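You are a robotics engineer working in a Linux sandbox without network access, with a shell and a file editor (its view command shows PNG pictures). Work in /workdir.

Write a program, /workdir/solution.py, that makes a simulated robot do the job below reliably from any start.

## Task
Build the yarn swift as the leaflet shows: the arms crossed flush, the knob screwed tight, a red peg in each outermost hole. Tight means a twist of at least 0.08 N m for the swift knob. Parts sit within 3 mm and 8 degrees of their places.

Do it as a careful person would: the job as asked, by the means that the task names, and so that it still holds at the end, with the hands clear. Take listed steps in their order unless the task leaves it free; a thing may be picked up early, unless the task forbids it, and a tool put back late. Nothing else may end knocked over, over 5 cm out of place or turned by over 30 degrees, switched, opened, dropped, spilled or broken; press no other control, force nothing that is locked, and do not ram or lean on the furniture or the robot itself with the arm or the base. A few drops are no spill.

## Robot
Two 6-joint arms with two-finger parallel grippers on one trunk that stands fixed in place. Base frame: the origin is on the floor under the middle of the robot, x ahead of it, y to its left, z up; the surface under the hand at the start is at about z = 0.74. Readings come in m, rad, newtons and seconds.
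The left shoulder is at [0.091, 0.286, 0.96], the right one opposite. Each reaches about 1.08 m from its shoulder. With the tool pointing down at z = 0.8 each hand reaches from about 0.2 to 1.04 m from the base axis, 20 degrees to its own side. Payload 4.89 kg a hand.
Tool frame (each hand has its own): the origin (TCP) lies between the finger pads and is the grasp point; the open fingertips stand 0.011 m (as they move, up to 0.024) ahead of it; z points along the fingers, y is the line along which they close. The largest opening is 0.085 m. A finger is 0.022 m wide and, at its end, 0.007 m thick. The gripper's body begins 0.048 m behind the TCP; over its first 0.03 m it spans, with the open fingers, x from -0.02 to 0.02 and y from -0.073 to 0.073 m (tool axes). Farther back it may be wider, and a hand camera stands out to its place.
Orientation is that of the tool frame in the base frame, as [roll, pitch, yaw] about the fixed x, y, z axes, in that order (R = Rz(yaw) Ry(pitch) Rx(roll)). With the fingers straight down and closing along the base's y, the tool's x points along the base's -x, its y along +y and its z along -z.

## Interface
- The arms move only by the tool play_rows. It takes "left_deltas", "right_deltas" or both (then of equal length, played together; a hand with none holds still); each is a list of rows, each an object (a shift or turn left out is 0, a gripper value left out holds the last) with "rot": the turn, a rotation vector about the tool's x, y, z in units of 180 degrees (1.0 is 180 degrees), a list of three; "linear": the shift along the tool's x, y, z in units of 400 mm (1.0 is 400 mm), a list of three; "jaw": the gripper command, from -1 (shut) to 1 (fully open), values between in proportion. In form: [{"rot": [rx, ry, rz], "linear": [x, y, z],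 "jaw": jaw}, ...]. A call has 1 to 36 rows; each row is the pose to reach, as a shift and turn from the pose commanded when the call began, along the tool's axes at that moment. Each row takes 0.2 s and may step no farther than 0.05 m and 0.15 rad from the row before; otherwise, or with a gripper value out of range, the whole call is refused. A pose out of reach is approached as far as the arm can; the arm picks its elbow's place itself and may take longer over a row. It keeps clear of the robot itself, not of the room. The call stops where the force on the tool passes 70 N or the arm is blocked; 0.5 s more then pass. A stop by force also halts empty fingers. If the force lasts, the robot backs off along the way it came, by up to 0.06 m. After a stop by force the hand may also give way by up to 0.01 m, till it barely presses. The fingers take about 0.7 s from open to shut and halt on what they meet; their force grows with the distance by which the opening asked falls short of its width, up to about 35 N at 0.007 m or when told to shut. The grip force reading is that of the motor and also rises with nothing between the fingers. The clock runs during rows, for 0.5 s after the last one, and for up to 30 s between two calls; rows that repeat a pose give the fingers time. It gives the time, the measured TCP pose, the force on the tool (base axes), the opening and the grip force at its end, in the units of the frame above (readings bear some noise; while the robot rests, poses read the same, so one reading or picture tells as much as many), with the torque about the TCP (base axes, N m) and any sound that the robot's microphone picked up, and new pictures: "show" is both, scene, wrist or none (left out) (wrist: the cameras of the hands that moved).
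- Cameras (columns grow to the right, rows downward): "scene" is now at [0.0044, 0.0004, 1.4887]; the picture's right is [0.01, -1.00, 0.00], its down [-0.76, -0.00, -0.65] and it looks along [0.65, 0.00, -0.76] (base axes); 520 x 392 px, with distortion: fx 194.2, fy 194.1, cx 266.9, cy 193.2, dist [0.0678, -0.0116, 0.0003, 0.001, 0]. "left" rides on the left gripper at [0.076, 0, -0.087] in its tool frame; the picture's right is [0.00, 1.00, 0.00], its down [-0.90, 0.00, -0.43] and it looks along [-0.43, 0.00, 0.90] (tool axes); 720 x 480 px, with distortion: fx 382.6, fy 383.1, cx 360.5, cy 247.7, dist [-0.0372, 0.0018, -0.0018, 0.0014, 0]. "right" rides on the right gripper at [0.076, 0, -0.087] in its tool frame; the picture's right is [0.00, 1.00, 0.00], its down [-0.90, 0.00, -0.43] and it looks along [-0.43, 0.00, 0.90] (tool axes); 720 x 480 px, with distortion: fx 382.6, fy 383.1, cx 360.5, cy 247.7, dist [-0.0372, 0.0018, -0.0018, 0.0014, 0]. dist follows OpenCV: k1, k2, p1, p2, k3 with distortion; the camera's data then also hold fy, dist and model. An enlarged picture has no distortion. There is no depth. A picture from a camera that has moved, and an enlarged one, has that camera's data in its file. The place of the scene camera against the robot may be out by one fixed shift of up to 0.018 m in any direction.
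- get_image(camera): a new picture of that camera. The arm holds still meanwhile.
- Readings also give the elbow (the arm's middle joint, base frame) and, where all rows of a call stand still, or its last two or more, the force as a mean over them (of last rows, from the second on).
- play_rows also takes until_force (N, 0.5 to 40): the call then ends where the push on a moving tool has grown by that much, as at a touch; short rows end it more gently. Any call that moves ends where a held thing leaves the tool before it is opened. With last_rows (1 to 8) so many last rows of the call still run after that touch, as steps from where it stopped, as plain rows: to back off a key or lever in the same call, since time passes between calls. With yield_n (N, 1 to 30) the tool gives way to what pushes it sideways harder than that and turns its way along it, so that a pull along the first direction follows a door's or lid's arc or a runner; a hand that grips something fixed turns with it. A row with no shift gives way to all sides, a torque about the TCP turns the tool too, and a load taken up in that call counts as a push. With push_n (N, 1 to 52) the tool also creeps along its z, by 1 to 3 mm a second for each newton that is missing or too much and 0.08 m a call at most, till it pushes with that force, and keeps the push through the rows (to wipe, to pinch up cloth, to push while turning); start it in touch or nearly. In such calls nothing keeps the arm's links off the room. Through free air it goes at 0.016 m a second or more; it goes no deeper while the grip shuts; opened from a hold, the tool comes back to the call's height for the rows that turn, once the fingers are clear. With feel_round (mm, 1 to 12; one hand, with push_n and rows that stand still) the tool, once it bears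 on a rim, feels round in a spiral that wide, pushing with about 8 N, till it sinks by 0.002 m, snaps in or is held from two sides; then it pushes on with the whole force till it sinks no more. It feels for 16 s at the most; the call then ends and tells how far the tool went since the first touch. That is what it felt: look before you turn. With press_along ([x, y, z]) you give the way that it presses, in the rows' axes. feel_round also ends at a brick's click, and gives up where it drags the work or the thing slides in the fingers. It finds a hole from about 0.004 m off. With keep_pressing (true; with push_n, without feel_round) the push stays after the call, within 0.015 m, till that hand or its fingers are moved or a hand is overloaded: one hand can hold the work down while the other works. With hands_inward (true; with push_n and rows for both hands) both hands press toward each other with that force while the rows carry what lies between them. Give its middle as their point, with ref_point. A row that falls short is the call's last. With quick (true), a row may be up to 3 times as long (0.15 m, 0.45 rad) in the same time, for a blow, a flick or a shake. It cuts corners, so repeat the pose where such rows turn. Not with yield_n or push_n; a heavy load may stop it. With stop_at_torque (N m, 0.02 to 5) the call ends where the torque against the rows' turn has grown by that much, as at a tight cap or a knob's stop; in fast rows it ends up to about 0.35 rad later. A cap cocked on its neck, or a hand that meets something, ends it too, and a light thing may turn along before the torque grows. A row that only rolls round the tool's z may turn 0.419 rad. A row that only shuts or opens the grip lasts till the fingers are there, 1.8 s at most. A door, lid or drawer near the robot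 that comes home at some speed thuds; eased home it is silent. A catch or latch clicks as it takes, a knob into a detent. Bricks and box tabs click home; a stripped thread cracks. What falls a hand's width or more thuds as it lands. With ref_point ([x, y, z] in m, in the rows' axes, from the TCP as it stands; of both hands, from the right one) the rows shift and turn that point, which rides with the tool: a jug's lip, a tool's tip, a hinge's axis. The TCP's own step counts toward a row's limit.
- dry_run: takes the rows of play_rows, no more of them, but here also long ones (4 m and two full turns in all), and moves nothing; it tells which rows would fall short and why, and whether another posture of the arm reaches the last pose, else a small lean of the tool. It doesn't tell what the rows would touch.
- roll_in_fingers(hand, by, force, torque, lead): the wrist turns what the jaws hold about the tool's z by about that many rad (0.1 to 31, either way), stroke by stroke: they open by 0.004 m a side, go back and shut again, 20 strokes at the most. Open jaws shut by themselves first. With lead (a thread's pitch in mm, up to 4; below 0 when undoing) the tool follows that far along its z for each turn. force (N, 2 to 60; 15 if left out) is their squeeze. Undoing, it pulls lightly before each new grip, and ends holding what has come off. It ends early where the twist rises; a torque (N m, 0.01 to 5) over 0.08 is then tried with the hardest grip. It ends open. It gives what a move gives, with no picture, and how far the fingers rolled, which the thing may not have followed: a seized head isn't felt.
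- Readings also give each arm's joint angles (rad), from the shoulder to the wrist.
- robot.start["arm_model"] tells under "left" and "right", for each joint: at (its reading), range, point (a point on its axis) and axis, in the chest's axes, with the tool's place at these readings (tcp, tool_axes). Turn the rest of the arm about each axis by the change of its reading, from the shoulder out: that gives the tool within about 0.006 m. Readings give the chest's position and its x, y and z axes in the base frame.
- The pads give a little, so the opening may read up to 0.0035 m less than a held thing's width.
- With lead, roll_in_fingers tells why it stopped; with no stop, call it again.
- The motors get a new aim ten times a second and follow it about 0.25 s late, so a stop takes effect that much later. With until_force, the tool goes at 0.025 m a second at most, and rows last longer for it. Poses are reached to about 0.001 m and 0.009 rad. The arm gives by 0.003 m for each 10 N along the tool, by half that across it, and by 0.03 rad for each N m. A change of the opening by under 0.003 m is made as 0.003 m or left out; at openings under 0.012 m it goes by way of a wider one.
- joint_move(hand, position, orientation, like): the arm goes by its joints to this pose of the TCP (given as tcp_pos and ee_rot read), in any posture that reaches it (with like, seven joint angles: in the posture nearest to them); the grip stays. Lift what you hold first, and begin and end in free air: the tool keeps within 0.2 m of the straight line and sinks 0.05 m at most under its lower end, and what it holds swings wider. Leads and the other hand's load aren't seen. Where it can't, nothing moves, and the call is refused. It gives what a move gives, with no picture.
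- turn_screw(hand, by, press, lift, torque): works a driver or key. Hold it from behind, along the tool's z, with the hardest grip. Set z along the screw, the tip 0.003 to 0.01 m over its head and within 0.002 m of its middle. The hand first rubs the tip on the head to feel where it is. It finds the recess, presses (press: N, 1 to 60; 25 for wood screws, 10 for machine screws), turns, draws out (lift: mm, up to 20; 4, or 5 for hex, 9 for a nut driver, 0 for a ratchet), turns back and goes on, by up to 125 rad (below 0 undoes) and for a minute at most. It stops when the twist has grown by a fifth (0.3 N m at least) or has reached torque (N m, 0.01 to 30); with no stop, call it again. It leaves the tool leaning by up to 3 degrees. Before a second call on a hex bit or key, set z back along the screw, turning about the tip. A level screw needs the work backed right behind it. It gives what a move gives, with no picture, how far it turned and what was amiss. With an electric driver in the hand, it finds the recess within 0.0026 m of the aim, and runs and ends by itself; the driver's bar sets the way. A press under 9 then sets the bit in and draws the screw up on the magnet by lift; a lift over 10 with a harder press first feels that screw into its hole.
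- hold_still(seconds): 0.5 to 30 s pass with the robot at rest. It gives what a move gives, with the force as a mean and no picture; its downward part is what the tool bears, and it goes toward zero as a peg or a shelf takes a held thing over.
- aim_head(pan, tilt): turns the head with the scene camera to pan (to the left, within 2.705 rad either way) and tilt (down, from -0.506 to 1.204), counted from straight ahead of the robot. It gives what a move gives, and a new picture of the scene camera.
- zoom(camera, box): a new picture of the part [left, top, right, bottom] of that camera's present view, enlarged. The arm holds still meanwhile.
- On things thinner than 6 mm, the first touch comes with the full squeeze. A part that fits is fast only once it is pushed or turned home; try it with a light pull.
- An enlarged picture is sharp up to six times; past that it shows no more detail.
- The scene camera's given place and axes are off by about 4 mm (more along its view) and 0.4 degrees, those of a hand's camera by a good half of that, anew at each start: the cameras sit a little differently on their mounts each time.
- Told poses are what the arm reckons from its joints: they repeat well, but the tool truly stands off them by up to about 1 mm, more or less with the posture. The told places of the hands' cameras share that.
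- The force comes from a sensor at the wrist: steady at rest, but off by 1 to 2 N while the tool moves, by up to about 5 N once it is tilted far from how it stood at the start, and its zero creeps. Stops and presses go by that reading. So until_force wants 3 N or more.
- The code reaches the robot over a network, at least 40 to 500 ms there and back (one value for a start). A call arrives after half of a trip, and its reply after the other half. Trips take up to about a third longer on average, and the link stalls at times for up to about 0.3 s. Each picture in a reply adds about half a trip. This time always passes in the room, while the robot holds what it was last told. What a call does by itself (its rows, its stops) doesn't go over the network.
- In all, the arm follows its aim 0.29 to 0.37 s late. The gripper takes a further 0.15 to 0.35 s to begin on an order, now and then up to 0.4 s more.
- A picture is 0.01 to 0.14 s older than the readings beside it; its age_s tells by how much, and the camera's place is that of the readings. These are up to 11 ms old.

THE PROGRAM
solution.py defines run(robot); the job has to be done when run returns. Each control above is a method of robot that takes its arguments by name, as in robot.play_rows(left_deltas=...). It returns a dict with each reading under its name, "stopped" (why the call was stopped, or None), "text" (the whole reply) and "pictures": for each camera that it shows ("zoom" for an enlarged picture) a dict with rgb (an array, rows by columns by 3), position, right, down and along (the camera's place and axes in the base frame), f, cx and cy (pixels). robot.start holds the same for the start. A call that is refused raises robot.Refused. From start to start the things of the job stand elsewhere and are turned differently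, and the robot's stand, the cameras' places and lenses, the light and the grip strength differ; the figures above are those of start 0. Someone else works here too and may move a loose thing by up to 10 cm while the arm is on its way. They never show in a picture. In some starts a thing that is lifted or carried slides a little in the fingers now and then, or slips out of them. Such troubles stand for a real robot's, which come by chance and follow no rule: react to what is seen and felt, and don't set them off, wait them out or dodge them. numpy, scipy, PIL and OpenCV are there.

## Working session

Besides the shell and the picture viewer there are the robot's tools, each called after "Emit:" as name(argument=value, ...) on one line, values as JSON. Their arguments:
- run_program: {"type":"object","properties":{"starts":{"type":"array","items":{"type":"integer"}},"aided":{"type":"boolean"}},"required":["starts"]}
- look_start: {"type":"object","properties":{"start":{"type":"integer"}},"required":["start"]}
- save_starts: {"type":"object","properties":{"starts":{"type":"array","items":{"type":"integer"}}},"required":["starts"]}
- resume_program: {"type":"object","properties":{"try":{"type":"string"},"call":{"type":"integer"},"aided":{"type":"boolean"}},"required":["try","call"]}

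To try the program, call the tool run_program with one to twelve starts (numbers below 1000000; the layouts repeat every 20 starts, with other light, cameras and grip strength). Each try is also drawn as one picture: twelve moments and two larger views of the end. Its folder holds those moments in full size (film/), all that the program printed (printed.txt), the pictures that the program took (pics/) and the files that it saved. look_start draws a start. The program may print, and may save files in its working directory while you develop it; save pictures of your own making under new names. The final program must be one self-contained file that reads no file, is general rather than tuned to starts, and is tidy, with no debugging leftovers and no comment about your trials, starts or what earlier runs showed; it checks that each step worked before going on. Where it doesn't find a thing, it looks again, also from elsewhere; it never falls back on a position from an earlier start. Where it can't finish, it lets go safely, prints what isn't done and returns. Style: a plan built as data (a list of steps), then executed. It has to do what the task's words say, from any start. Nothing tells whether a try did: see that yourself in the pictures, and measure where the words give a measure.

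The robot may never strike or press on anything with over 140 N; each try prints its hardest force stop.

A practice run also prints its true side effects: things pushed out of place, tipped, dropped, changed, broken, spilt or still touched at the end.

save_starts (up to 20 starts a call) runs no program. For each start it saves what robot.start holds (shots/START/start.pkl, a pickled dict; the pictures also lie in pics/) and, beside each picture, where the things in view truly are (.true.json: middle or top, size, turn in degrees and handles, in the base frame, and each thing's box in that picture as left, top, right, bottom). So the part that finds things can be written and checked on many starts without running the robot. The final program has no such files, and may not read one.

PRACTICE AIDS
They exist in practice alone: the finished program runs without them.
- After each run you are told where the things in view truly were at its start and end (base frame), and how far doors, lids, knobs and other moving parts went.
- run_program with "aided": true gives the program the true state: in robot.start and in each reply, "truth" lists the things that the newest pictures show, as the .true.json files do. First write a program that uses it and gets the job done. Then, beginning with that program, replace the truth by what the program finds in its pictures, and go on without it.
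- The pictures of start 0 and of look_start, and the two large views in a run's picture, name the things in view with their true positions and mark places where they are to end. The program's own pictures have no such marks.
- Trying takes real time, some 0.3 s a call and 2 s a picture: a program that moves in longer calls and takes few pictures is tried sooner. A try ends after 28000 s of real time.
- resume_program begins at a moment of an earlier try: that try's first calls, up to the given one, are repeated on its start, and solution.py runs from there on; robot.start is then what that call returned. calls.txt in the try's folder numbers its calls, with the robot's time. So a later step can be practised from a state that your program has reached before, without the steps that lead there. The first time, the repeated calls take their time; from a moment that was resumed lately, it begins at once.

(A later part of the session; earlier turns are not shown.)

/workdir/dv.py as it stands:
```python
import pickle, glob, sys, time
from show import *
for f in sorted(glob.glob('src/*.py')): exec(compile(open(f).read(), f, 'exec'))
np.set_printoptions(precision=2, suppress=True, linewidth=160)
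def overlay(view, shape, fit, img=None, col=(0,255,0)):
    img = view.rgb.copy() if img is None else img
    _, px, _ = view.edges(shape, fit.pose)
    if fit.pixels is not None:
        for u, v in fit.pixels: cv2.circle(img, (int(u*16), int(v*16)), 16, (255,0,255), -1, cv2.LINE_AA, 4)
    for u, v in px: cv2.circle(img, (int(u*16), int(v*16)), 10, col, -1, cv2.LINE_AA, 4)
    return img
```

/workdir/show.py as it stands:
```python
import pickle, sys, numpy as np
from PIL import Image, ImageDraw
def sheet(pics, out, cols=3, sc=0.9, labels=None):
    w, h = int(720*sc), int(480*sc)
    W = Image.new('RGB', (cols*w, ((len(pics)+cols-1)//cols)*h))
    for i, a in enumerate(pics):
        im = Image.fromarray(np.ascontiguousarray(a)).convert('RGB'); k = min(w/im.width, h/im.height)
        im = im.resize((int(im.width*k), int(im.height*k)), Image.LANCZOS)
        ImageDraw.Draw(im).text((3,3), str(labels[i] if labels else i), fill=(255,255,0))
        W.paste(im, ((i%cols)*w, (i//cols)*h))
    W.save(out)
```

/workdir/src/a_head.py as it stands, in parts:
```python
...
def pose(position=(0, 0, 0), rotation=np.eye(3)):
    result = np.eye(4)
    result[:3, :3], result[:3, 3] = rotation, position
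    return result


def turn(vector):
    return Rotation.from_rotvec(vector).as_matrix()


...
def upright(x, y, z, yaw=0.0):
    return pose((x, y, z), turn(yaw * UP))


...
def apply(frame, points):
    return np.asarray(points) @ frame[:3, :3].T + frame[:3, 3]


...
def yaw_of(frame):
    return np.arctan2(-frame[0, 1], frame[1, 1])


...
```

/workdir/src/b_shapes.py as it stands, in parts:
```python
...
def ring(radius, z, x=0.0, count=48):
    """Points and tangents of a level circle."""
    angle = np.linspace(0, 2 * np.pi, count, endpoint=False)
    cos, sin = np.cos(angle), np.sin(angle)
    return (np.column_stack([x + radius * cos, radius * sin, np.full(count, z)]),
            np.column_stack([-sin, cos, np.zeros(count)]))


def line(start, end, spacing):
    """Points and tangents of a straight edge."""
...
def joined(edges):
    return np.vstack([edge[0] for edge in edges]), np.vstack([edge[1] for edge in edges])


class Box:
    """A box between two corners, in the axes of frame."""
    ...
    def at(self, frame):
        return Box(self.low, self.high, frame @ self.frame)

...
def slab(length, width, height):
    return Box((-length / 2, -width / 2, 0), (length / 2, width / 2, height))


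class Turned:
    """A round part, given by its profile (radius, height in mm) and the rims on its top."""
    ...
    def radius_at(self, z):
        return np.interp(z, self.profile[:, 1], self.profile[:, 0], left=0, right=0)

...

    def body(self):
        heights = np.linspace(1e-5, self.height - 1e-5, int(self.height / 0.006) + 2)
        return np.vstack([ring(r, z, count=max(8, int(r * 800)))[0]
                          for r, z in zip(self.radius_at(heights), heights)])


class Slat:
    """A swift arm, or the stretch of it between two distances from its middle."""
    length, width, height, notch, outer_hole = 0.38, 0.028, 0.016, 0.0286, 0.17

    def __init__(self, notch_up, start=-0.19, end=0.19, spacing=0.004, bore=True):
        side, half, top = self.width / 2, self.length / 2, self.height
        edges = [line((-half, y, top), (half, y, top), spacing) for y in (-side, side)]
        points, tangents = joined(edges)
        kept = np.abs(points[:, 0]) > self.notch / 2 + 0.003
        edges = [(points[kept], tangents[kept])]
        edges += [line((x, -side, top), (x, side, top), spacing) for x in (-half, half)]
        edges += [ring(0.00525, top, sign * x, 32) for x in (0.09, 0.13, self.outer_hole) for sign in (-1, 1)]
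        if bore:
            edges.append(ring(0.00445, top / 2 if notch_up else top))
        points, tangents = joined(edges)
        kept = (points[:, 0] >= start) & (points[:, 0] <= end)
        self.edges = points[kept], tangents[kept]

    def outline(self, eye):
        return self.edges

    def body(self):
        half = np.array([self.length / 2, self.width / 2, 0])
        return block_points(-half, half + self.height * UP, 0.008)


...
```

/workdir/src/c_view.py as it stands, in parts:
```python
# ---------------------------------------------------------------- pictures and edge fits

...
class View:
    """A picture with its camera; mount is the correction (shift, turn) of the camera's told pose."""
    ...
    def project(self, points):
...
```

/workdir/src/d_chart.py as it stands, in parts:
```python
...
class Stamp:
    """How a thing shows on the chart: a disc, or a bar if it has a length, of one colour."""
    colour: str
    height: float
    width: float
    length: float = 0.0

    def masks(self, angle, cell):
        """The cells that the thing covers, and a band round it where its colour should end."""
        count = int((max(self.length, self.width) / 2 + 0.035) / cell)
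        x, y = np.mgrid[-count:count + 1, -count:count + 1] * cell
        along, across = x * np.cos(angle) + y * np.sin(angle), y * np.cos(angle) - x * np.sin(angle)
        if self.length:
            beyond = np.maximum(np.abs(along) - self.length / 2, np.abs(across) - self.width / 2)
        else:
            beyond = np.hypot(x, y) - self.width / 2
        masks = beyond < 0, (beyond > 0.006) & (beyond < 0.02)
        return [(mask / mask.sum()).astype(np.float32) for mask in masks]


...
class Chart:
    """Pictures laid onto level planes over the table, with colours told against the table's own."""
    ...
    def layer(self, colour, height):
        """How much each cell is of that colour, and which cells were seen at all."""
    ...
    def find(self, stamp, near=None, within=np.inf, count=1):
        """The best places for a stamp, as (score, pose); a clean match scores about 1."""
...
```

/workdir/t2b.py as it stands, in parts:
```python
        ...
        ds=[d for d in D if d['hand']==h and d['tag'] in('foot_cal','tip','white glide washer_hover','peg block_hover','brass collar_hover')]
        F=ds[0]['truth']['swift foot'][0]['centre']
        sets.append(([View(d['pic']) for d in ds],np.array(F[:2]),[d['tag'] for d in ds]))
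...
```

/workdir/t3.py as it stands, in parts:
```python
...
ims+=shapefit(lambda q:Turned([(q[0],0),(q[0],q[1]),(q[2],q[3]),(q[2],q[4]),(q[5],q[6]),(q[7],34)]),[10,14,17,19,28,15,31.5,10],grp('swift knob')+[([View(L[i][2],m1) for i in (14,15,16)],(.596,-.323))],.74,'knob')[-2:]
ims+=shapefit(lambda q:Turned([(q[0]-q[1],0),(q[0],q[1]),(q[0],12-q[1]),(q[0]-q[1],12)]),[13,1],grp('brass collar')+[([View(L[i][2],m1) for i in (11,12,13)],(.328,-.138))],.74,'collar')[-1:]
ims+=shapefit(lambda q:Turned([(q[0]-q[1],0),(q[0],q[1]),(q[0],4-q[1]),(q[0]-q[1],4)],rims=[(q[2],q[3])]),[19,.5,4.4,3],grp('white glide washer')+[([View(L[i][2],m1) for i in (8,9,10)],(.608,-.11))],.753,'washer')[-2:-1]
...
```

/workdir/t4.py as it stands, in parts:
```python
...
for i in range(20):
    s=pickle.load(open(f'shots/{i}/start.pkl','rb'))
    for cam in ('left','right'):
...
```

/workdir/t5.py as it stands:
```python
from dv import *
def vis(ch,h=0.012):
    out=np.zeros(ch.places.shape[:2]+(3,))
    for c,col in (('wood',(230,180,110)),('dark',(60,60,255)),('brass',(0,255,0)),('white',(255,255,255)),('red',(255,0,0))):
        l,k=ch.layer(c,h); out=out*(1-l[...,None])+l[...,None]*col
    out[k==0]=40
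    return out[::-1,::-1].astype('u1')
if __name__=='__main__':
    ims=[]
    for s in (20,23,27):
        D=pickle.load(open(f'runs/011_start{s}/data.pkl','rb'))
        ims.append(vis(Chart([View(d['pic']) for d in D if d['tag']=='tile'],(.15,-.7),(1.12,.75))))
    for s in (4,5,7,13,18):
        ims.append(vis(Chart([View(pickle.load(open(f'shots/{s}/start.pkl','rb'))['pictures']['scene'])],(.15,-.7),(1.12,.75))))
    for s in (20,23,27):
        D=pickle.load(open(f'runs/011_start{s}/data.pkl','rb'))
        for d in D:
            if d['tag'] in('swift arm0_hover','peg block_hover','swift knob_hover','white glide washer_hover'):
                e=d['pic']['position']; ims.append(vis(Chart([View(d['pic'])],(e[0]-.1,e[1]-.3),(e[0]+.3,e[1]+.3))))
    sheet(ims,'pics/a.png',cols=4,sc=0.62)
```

View /workdir/pics/a.png

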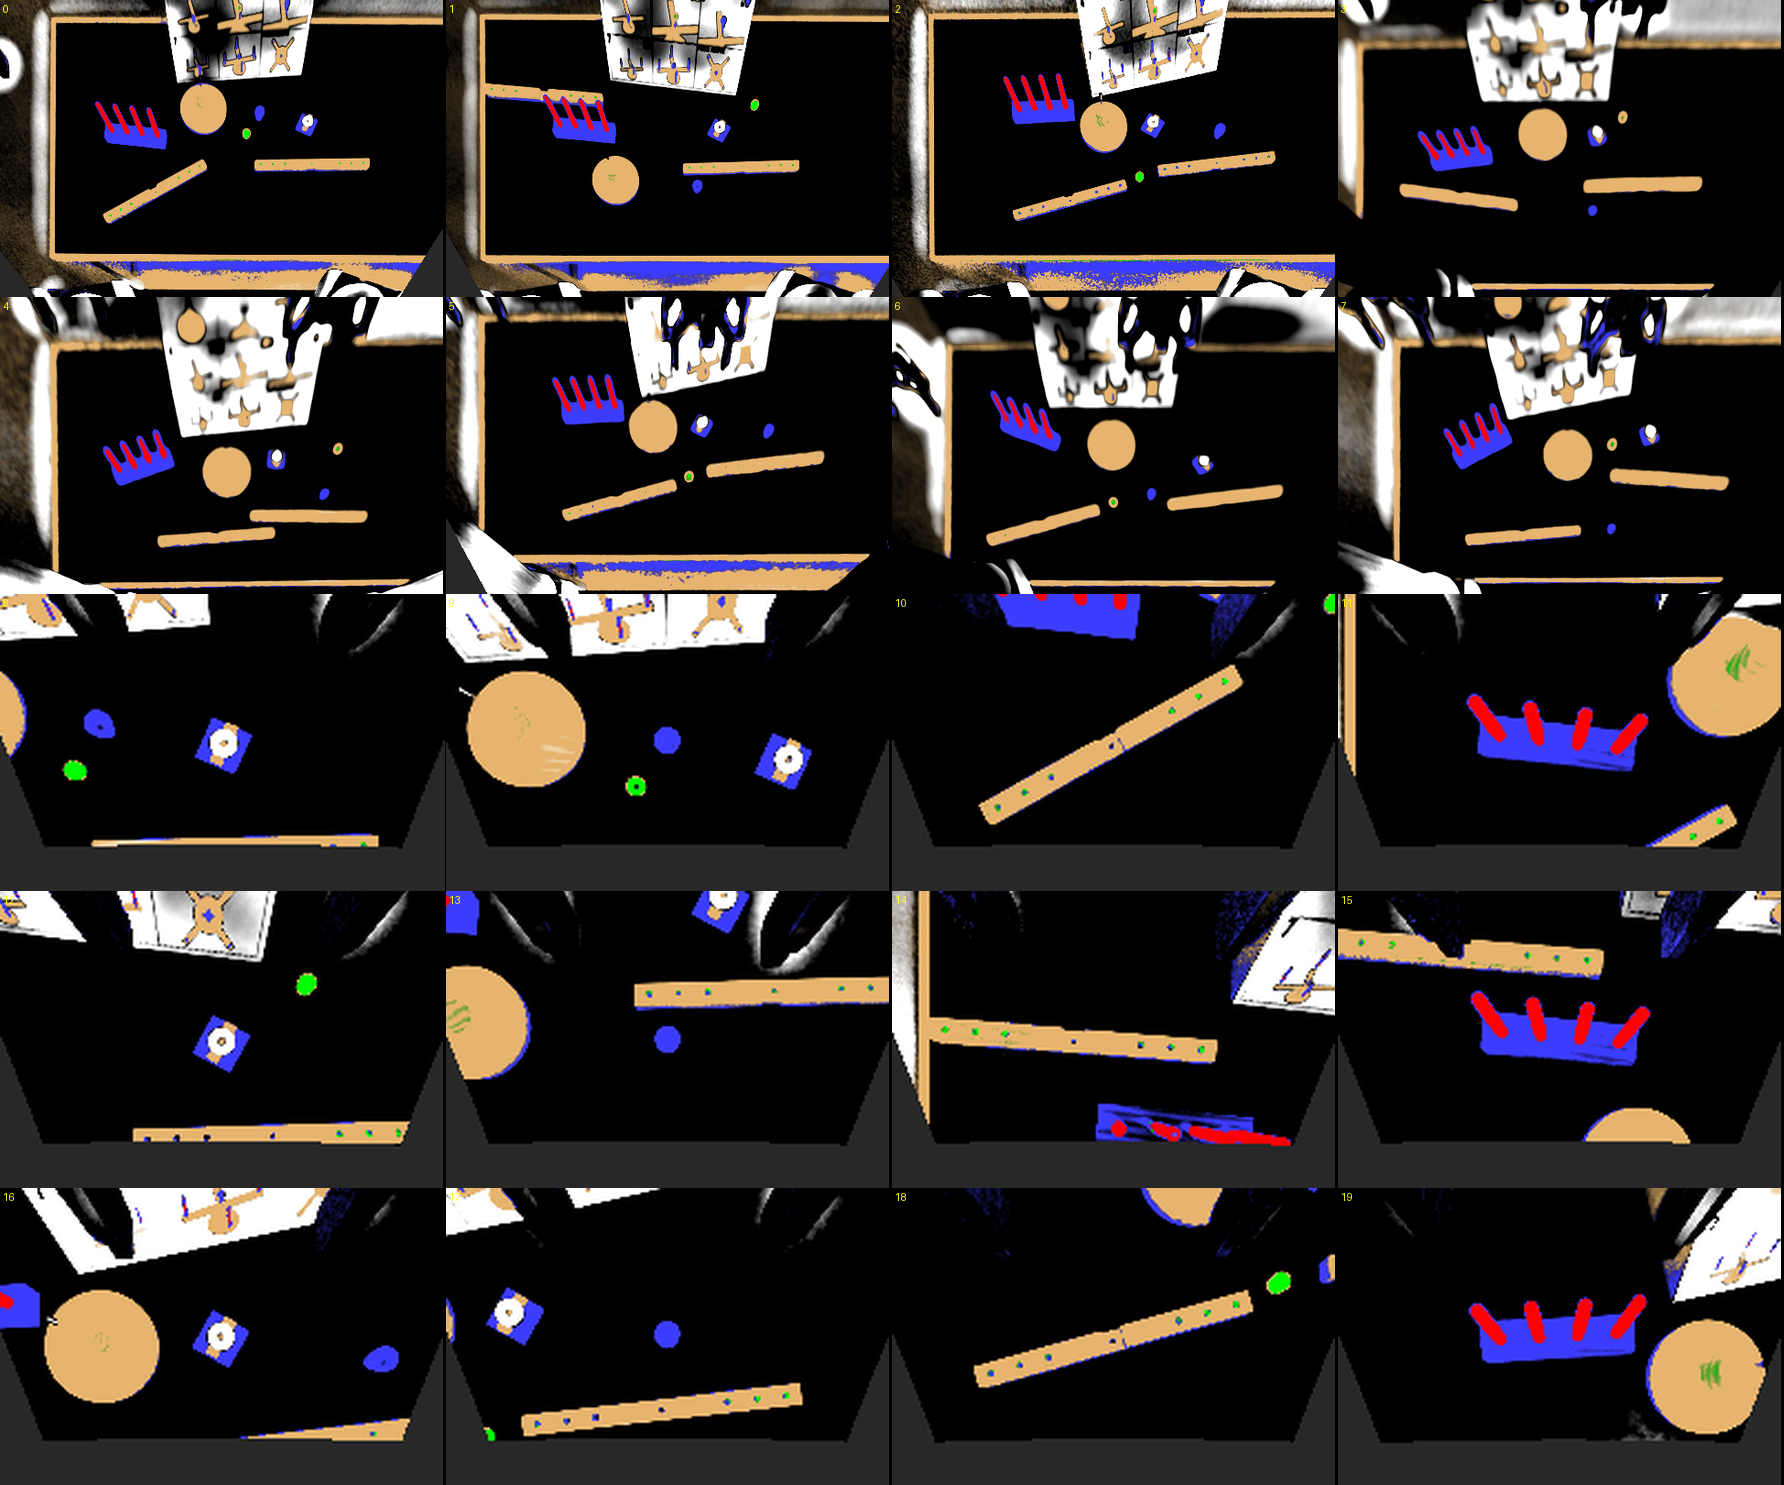

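```bash
cd /workdir && python - <<'E'
p='/workdir/src/b_shapes.py'
s=open(p).read()
s=s[:s.index('    def body(self):\n        heights')]
s+='''    def points(self):
        heights = np.linspace(1e-5, self.height - 1e-5, int(self.height / 0.005) + 2)
        return np.vstack([ring(r, z, count=max(8, int(r * 900)))[0]
                          for r, z in zip(self.radius_at(heights), heights)])

    def boxes(self):
        box = slab(2 * self.radius, self.radius, self.height)
        return [box.at(upright(0, 0, 0, k * np.pi / 3)) for k in range(3)]


class Slat:
    """A swift arm; its edges are those between two distances from its middle."""
    length, width, height, notch, outer_hole = 0.38, 0.028, 0.016, 0.0286, 0.17

    def __init__(self, notch_up, start=-0.19, end=0.19, spacing=0.003, crossed=False):
        self.notch_up = notch_up
        side, half, top, gap = self.width / 2, self.length / 2, self.height, self.notch / 2
        edges = [line((sign * gap, y, top), (sign * half, y, top), spacing)
                 for y in (-side, side) for sign in (-1, 1)]
        edges += [line((x, -side, top), (x, side, top), spacing / 2) for x in (-half, half)]
        edges += [ring(0.00525, top, sign * x, 32) for x in (0.09, 0.13, self.outer_hole) for sign in (-1, 1)]
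        if not crossed:
            floor = top / 2 if notch_up else top
            edges += [line((-gap, y, floor), (gap, y, floor), spacing) for y in (-side, side)]
            edges += [line((x, -side, top), (x, side, top), spacing) for x in (-gap, gap) if notch_up]
            edges.append(ring(0.00445, floor, count=32))
        points, tangents = joined(edges)
        kept = (points[:, 0] >= start) & (points[:, 0] <= end)
        self.edges = points[kept], tangents[kept]

    def outline(self, eye):
        return self.edges

    def points(self):
        return self.boxes()[0].points(0.008)

    def boxes(self):
        return [slab(self.length, self.width, self.height)]


class Solid:
    """Something made of boxes, which only has to be kept clear of."""

    def __init__(self, *boxes):
        self.parts = list(boxes)

    def points(self):
        return np.vstack([box.points(0.01) for box in self.parts])

    def boxes(self):
        return self.parts


def finger_reach(width):
    """How far the fingertips stand ahead of the TCP."""
    return 0.024 - 0.013 * ((width - 0.009) / 0.076) ** 2


def fingers(width):
    tip, gap = finger_reach(width), width / 2
    stages = (0.011, 0.009, tip - 0.02, tip), (0.012, 0.016, tip - 0.038, tip - 0.02), (0.02, 0.04, -0.048, tip - 0.038)
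    return [Box((-half, side * gap, back), (half, side * (gap + thick), front))
            for half, thick, back, front in stages for side in (-1, 1)]


GRIPPER = [Box((-0.025, -0.073, -0.11), (0.025, 0.073, -0.048)),
           Box((-0.045, -0.045, -0.30), (0.045, 0.045, -0.085)),
           Box((0.03, -0.03, -0.13), (0.10, 0.03, -0.078))]

DISC = Turned([(73.8, 0), (74.75, 1), (74.75, 17.8), (74.5, 19.1), (73.75, 20.2), (71.4, 21.2)], spacing=0.003)
THREAD = Turned([(4.05, 100.3), (4.05, 110.4), (2.9, 114)], spacing=0.0005)
FOOT = Turned([(75, 0), (75, 21), (21, 21.1), (21, 70), (4, 70.1), (4, 114)])
WASHER = Turned([(18.1, 0), (19, 0.9), (19, 3.1), (18.1, 4)], rims=[(4.44, 2.5)])
COLLAR = Turned([(11.83, 0), (12.93, 1.1), (12.93, 10.9), (11.83, 12)])
KNOB = Turned([(9.94, 0), (9.94, 14), (16.87, 19.4), (16.87, 28), (15.1, 31.4), (10, 34)])
PEG = Turned([(3.8, 0), (5, 1.5), (5, 14.99), (8.1, 15), (6.64, 94.75), (2.8, 101)])
REST = Solid(slab(0.06, 0.06, 0.006), slab(0.06, 0.018, 0.013))
BLOCK = Solid(slab(0.2, 0.05, 0.024))
LEAFLET = Solid(Box((-0.21, -0.001, 0), (0.21, 0.001, 0.297), pose((0, 0.015, 0), turn((0.468, 0, 0)))),
                Box((-0.21, -0.001, 0), (0.21, 0.001, 0.271), pose((0, -0.178, 0), turn((-0.219, 0, 0)))))


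'''
open(p,'w').write(s)
p='/workdir/src/d_chart.py'
s=open(p).read()
s=s.replace('''    length: float = 0.0

''','''    length: float = 0.0
    open_behind: bool = False

''')
s=s.replace('''        masks = beyond < 0, (beyond > 0.006) & (beyond < 0.02)
''','''        behind = self.open_behind & (across < -self.width / 2)
        masks = beyond < 0, (beyond > 0.004) & (beyond < 0.018) & ~behind
''')
s+='''
    def table_edges(self):
        """The near and far corners of the table, told by the wooden strips along its edges."""
        wood, known = self.layer("wood", 0.0)
        middle = np.abs(self.places - (0.62, -0.05)) < (0.3, 0.55)

        def strip(axis, start, end, otherwise):
            places = (self.xs, self.ys)[axis]
            counted = known * middle[..., 1 - axis]
            share = (wood * counted).sum(1 - axis) / (counted.sum(1 - axis) + 30)
            share *= (places > start) & (places < end)
            if share.max() < 0.3:
                return otherwise
            return np.median(places[share > 0.8 * share.max()][-6:])

        return (np.array([strip(0, 0, 0.33, self.xs[0]), self.ys[0]]),
                np.array([strip(0, 0.9, 2, self.xs[-1]), strip(1, 0.45, 2, self.ys[-1])]))


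'''
open(p,'w').write(s)
E
cat > t6.py <<'E'
from dv import *
import json
ST={'swift foot':Stamp('wood',.015,.15),'swift arm':Stamp('wood',.01,.03,.38),'white glide washer':Stamp('white',.017,.038),'brass collar':Stamp('brass',.008,.026),'swift knob':Stamp('dark',.022,.034),'peg block':Stamp('dark',.014,.052,.2)}
LEAF=Stamp('white',0,.03,.42,True)
def survey(pics,truth):
    t0=time.time(); vs=[View(p) for p in pics]
    ch=Chart(vs,(.12,-.7),(1.15,.78)); lo,hi=ch.table_edges()
    sc,lf=Chart(vs,(.5,lo[1]),hi-.015).find(LEAF)[0]
    for v in vs: v.screens=[b.at(lf) for b in LEAFLET.boxes()]
    ch=Chart(vs,lo+.015,hi-.015); s=f'{lo[0]:.2f} {hi} leaf {sc:.2f}'
    off=None
    for n,st in ST.items():
        f=ch.find(st,count=3 if 'arm' in n else 2); s+=f' |{n.split()[-1]} '+' '.join(f'{a:.2f}' for a,_ in f)
        for t in truth.get(n,[]):
            d=min([p[:2,3]-t['centre'][:2] for _,p in f[:-1]],key=np.linalg.norm)
            if off is None: off=d
            s+=f' e{np.linalg.norm(d-off)*1000:.0f}'
    for t in truth.get('swift leaflet',[]): s+=f" leaf {(apply(lf,(0,.015-.0965,0))[:2]-t['centre'][:2]-off)*1000} {np.degrees(yaw_of(lf))-t['yaw']%180:.1f}"
    print(s,f'{time.time()-t0:.1f}s'); return vs,lf
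for s in (20,23,27):
    D=[d for d in pickle.load(open(f'runs/011_start{s}/data.pkl','rb')) if d['tag']=='tile']
    T={}
    for d in D:
        for k,v in d['truth'].items():
            if len(v)>len(T.get(k,[])): T[k]=v
    survey([d['pic'] for d in D],T)
ims=[]
for i in range(20):
    T={}
    try:
        for t in json.load(open(f'shots/{i}/pics/000_scene.true.json'))['things']: T.setdefault(t['name'],[]).append(t)
    except FileNotFoundError: pass
    vs,lf=survey([pickle.load(open(f'shots/{i}/start.pkl','rb'))['pictures']['scene']],T)
    if i in(1,7,15):
        im=cv2.resize(vs[0].rgb,None,fx=4,fy=4,interpolation=cv2.INTER_CUBIC)
        for b in LEAFLET.boxes():
            for u,v in vs[0].project(b.at(lf).points()): cv2.circle(im,(int(u*4+1.5),int(v*4+1.5)),2,(255,0,255),-1)
        ims.append(im[280:760,720:1440])
sheet(ims,'pics/a.png',cols=3,sc=.7)
E
python t6.py
```

```text
0.28 [1.07 0.59] leaf 0.71 |foot 0.93 0.31 e0 |arm 0.95 0.93 0.54 |washer 0.90 0.75 e9 |collar 0.82 0.30 e5 |knob 0.91 0.55 e4 |block 0.75 0.37 e5 3.2s
0.28 [1.08 0.64] leaf 0.75 |foot 0.98 0.31 e0 |arm 0.95 0.82 0.53 |washer 0.89 0.73 e4 |collar 0.85 0.30 e6 |knob 0.96 0.68 e1 |block 0.73 0.36 e5 leaf [8.47 0.76] 0.5 3.2s
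0.28 [1.09 0.63] leaf 0.87 |foot 0.93 0.31 e0 |arm 0.93 0.88 0.52 |washer 0.91 0.66 e2 |collar 0.88 0.30 e5 |knob 0.90 0.59 e2 |block 0.66 0.39 e10 3.2s
0.28 [1.07 0.58] leaf 0.68 |foot 0.69 0.31 e0 |arm 0.82 0.76 0.40 e8 e10 |washer 0.89 0.79 e8 |collar 0.30 0.30 e284 |knob 0.84 0.67 e9 |block 0.68 0.40 e2 2.6s
0.19 [0.99 0.65] leaf 0.74 |foot 0.85 0.31 e0 |arm 0.90 0.81 0.48 e4 e5 |washer 0.80 0.75 e2 |collar 0.30 0.30 e460 |knob 0.86 0.64 e1 |block 0.70 0.39 e6 leaf [7.97 0.72] -1.6 2.7s
0.28 [1.08 0.59] leaf 0.73 |foot 0.83 0.31 e0 |arm 0.92 0.76 0.41 e4 e3 |washer 0.90 0.74 e2 |collar 0.30 0.30 e64 |knob 0.84 0.62 e5 |block 0.70 0.38 e5 2.6s
0.28 [1.07 0.63] leaf 0.63 |foot 0.93 0.35 e0 |arm 0.82 0.69 0.46 e4 e5 |washer 0.91 0.79 e6 |collar 0.30 0.30 e114 |knob 0.88 0.79 e1 |block 0.71 0.39 leaf [ 104.87 -144.6 ] 84.0 2.7s
0.19 [0.99 0.69] leaf 0.72 |foot 0.79 0.31 e0 |arm 0.87 0.73 0.49 e1 e4 |washer 0.87 0.75 e2 |collar 0.30 0.30 e99 |knob 0.83 0.69 e0 |block 0.71 0.36 e5 leaf [10.5   1.05] 0.0 2.8s
0.18 [0.99 0.58] leaf 0.90 |foot 0.84 0.34 |arm 0.95 0.90 0.66 |washer 0.85 0.73 |collar 0.30 0.30 |knob 0.85 0.69 |block 0.69 0.39 2.6s
0.20 [1.01 0.69] leaf 0.77 |foot 0.73 0.31 |arm 0.90 0.84 0.50 |washer 0.93 0.71 |collar 0.30 0.30 |knob 0.90 0.64 |block 0.65 0.40 2.9s
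0.27 [1.07 0.65] leaf 0.84 |foot 0.78 0.31 e0 |arm 0.92 0.83 0.44 e1 e1 |washer 0.89 0.67 e1 |collar 0.39 0.30 e2 |knob 0.89 0.63 e4 |block 0.65 0.43 e7 leaf [ 8.37 -2.76] -0.5 2.9s
0.20 [1.  0.6] leaf 0.90 |foot 0.82 0.31 e0 |arm 0.96 0.96 0.42 e3 e2 |washer 0.87 0.70 e2 |collar 0.31 0.30 e4 |knob 0.88 0.66 e3 |block 0.68 0.41 e5 leaf [8.   1.05] -1.0 2.7s
0.20 [1.01 0.58] leaf 0.75 |foot 0.89 0.31 |arm 0.98 0.83 0.45 |washer 0.91 0.70 |collar 0.56 0.30 |knob 0.87 0.63 |block 0.73 0.37 2.7s
0.29 [1.09 0.59] leaf 0.75 |foot 0.86 0.31 e0 |arm 0.88 0.79 0.51 e4 e2 |washer 0.92 0.70 e4 |collar 0.30 0.30 e262 |knob 0.92 0.64 e2 |block 0.70 0.39 e4 2.6s
0.20 [1.   0.63] leaf 0.74 |foot 0.87 0.31 e0 |arm 0.95 0.87 0.47 e4 e5 |washer 0.92 0.71 e0 |collar 0.30 0.30 e483 |knob 0.90 0.61 e5 |block 0.70 0.30 e6 leaf [11.47 -3.62] -0.3 2.7s
0.27 [1.07 0.58] leaf 0.75 |foot 0.94 0.31 |arm 0.90 0.75 0.49 |washer 0.91 0.76 |collar 0.30 0.30 |knob 0.84 0.67 |block 0.66 0.50 2.7s
0.19 [0.97 0.58] leaf 0.72 |foot 0.85 0.31 |arm 0.87 0.85 0.36 |washer 0.78 0.73 |collar 0.30 0.30 |knob 0.86 0.63 |block 0.70 0.37 2.5s
0.28 [1.07 0.56] leaf 0.84 |foot 0.80 0.31 |arm 0.91 0.82 0.39 |washer 0.86 0.74 |collar 0.30 0.30 |knob 0.86 0.61 |block 0.69 0.42 2.5s
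0.22 [1.03 0.6 ] leaf 0.70 |foot 0.88 0.35 e0 |arm 0.91 0.55 0.45 e12 e1 |washer 0.90 0.76 e3 |collar 0.30 0.30 e100 |knob 0.89 0.60 e1 |block 0.74 0.30 e2 leaf [ 8.97 -1.28] 0.4 2.6s
0.19 [0.99 0.6 ] leaf 0.75 |foot 0.88 0.31 e0 |arm 0.88 0.85 0.46 e3 e4 |washer 0.92 0.68 e3 |collar 0.34 0.30 e6 |knob 0.94 0.62 e3 |block 0.66 0.46 e8 leaf [ 8.37 -4.6 ] -1.2 2.6s
0.29 [1.1  0.56] leaf 0.77 |foot 0.66 0.34 |arm 0.92 0.77 0.51 |washer 0.91 0.72 |collar 0.31 0.30 |knob 0.86 0.68 |block 0.68 0.41 2.7s
0.20 [0.99 0.57] leaf 0.89 |foot 0.83 0.33 |arm 0.94 0.72 0.46 |washer 0.93 0.78 |collar 0.30 0.30 |knob 0.77 0.67 |block 0.69 0.42 2.6s
0.19 [1.   0.63] leaf 0.67 |foot 0.73 0.31 e0 |arm 0.94 0.76 0.51 e5 e8 |washer 0.89 0.71 e6 |collar 0.30 0.30 e242 |knob 0.86 0.64 e5 |block 0.70 0.37 e1 leaf [8.87 1.4 ] -1.2 2.8s
```

View /workdir/pics/a.png

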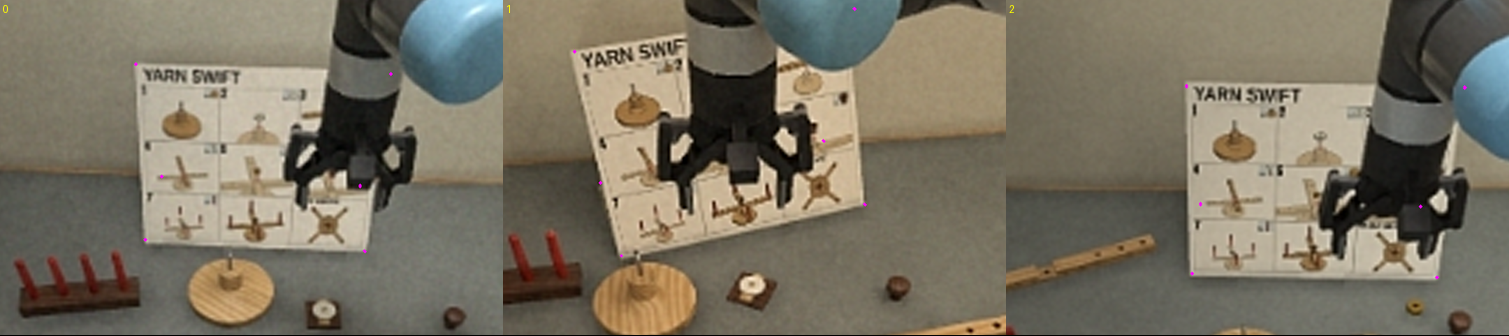

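```bash
cd /workdir && sed -i 's/pose((0, 0.015, 0), turn((0.468/pose((0, 0.022, 0), turn((0.468/; s/pose((0, -0.178, 0)/pose((0, -0.171, 0)/' src/b_shapes.py && cat > t7.py <<'E'
from dv import *
from t5 import vis
ims=[]
for s in (20,23,27):
    D=[d for d in pickle.load(open(f'runs/011_start{s}/data.pkl','rb')) if d['tag']=='tile']
    vs=[View(d['pic']) for d in D]
    ch=Chart(vs,(.12,-.7),(1.15,.78)); lo,hi=ch.table_edges()
    sc,lf=Chart(vs,(.5,lo[1]),hi-.015).find(Stamp('white',0,.03,.42,True))[0]
    for v in vs: v.screens=[b.at(lf) for b in LEAFLET.boxes()]
    ch=Chart(vs,lo+.015,hi-.015); im=np.ascontiguousarray(vis(ch,.02)); im=cv2.resize(im,None,fx=2,fy=2,interpolation=0)
    for st,col in((Stamp('white',.017,.038),(255,0,255)),(Stamp('dark',.022,.034),(0,255,255))):
        for sc,p in ch.find(st,count=4):
            c=(int((ch.ys[-1]-p[1,3])/.0015),int((ch.xs[-1]-p[0,3])/.0015)); cv2.circle(im,c,12,col,1); cv2.putText(im,f'{sc:.2f}',c,0,.5,col,1)
    ims.append(im)
sheet(ims,'pics/a.png',cols=3,sc=.9)
E
python t7.py
```

```text
(no output)
```

View /workdir/pics/a.png

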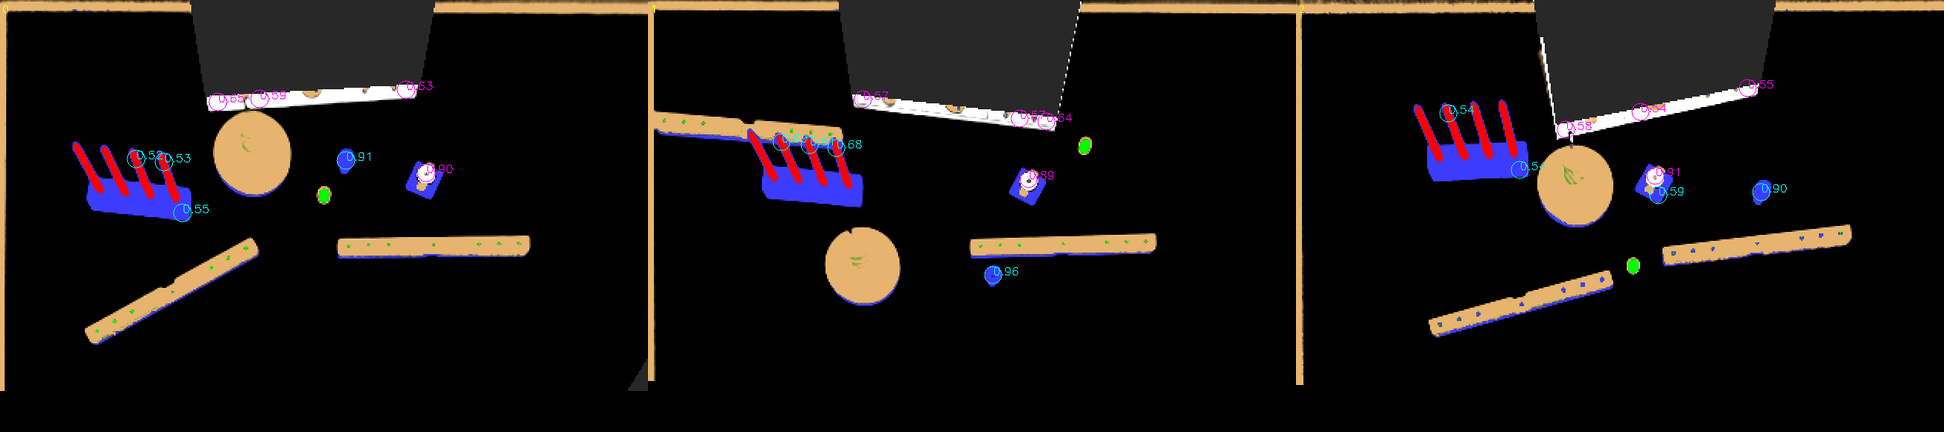

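```bash
cd /workdir && python - <<'E'
import pickle,numpy as np
s=pickle.load(open('shots/0/start.pkl','rb'))
print(s.keys()); m=s['arm_model']; print(m.keys()); print(m['left'] if not isinstance(m['left'],dict) else {k:(v if not isinstance(v,list) else v[:2]) for k,v in m['left'].items()})
print({k:v for k,v in s['pictures']['scene'].items() if k!='rgb'})
D=pickle.load(open('runs/011_start23/data.pkl','rb'))
for d in D[12:15]: print(d['tag'],{k:v for k,v in d['pic'].items() if k!='rgb'})
print([pickle.load(open(f'shots/{i}/start.pkl','rb'))['head pan, tilt'] for i in range(20)])
E
grep -n "zoom\|aim_head" runs/011_start23/calls.txt | head -5 | cut -c1-200
```

```text
dict_keys(['stopped', 'text', 't', 'left_tcp_pos', 'left_ee_rot', 'left_force', 'left_wrist_torque', 'left_width', 'left_grip_force', 'left_joint angles', 'left_elbow', 'right_tcp_pos', 'right_ee_rot', 'right_force', 'right_wrist_torque', 'right_width', 'right_grip_force', 'right_joint angles', 'right_elbow', 'chest position', 'chest axes', 'head pan, tilt', 'pictures', 'arm_model'])
dict_keys(['left', 'right'])
{'at': [-0.23021, 0.04468], 'range': [[-2.96706, 2.96706], [-1.65806, 1.95477]], 'point': [[0.06, 0.42, 0.0], [0.0915, 0.2856, 0.0]], 'axis': [[0.0, 0.0, -1.0], [-0.2281, 0.9736, 0.0]], 'slides': [False, False], 'tcp': [0.5838, 0.405], 'tool_axes': [[-1.0, -0.0001, -0.0002], [-0.0001, 1.0, -0.0004]]}
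{'position': array([4.4000e-03, 4.0000e-04, 1.4887e+00]), 'right': array([ 0.0052, -1.    ,  0.    ]), 'down': array([-0.7565, -0.0039, -0.654 ]), 'along': array([ 0.654 ,  0.0034, -0.7565]), 'f': 194.2, 'cx': 266.9, 'cy': 193.2, 'fy': 194.1, 'dist': array([ 0.0678, -0.0116,  0.0003,  0.001 ,  0.    ]), 'model': 'radial', 'age_s': 0.046}
white glide washer_hover {'position': array([ 0.6133, -0.1507,  1.0471]), 'right': array([ 1.1e-03,  1.0e+00, -4.0e-04]), 'down': array([ 9.026e-01, -8.000e-04,  4.305e-01]), 'along': array([ 4.305e-01, -9.000e-04, -9.026e-01]), 'f': 382.6, 'cx': 360.5, 'cy': 247.7, 'fy': 383.1, 'dist': array([-0.0372,  0.0018, -0.0018,  0.0014,  0.    ]), 'model': 'radial', 'age_s': 0.04}
white glide washer_full {'position': array([ 0.6332, -0.1507,  0.9266]), 'right': array([ 1.2e-03,  1.0e+00, -5.0e-04]), 'down': array([ 9.023e-01, -9.000e-04,  4.311e-01]), 'along': array([ 0.4311, -0.001 , -0.9023]), 'f': 382.6, 'cx': 360.5, 'cy': 247.7, 'fy': 383.1, 'dist': array([-0.0372,  0.0018, -0.0018,  0.0014,  0.    ]), 'model': 'radial', 'age_s': 0.021}
white glide washer_zoom {'position': array([ 0.6331, -0.1507,  0.9266]), 'right': array([ 1.2e-03,  1.0e+00, -5.0e-04]), 'down': array([ 9.024e-01, -9.000e-04,  4.310e-01]), 'along': array([ 0.431 , -0.001 , -0.9024]), 'f': 891.8, 'cx': 364.2, 'cy': 265.6, 'age_s': 0.015}
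[[0.005, 0.859], [0.049, 0.941], [-0.098, 0.887], [-0.019, 0.881], [0.126, 0.881], [-0.073, 0.976], [0.08, 0.916], [-0.103, 0.888], [0.019, 0.97], [-0.194, 0.927], [0.068, 0.902], [0.007, 0.918], [-0.072, 0.976], [-0.033, 0.934], [-0.101, 0.84], [-0.005, 0.876], [-0.003, 0.913], [0.024, 0.834], [-0.131, 0.983], [-0.01, 0.916]]
3:3 6.6 s zoom
4:4 6.9 s zoom
5:5 7.3 s zoom
6:6 7.6 s zoom
10:10 14.0 s zoom
```

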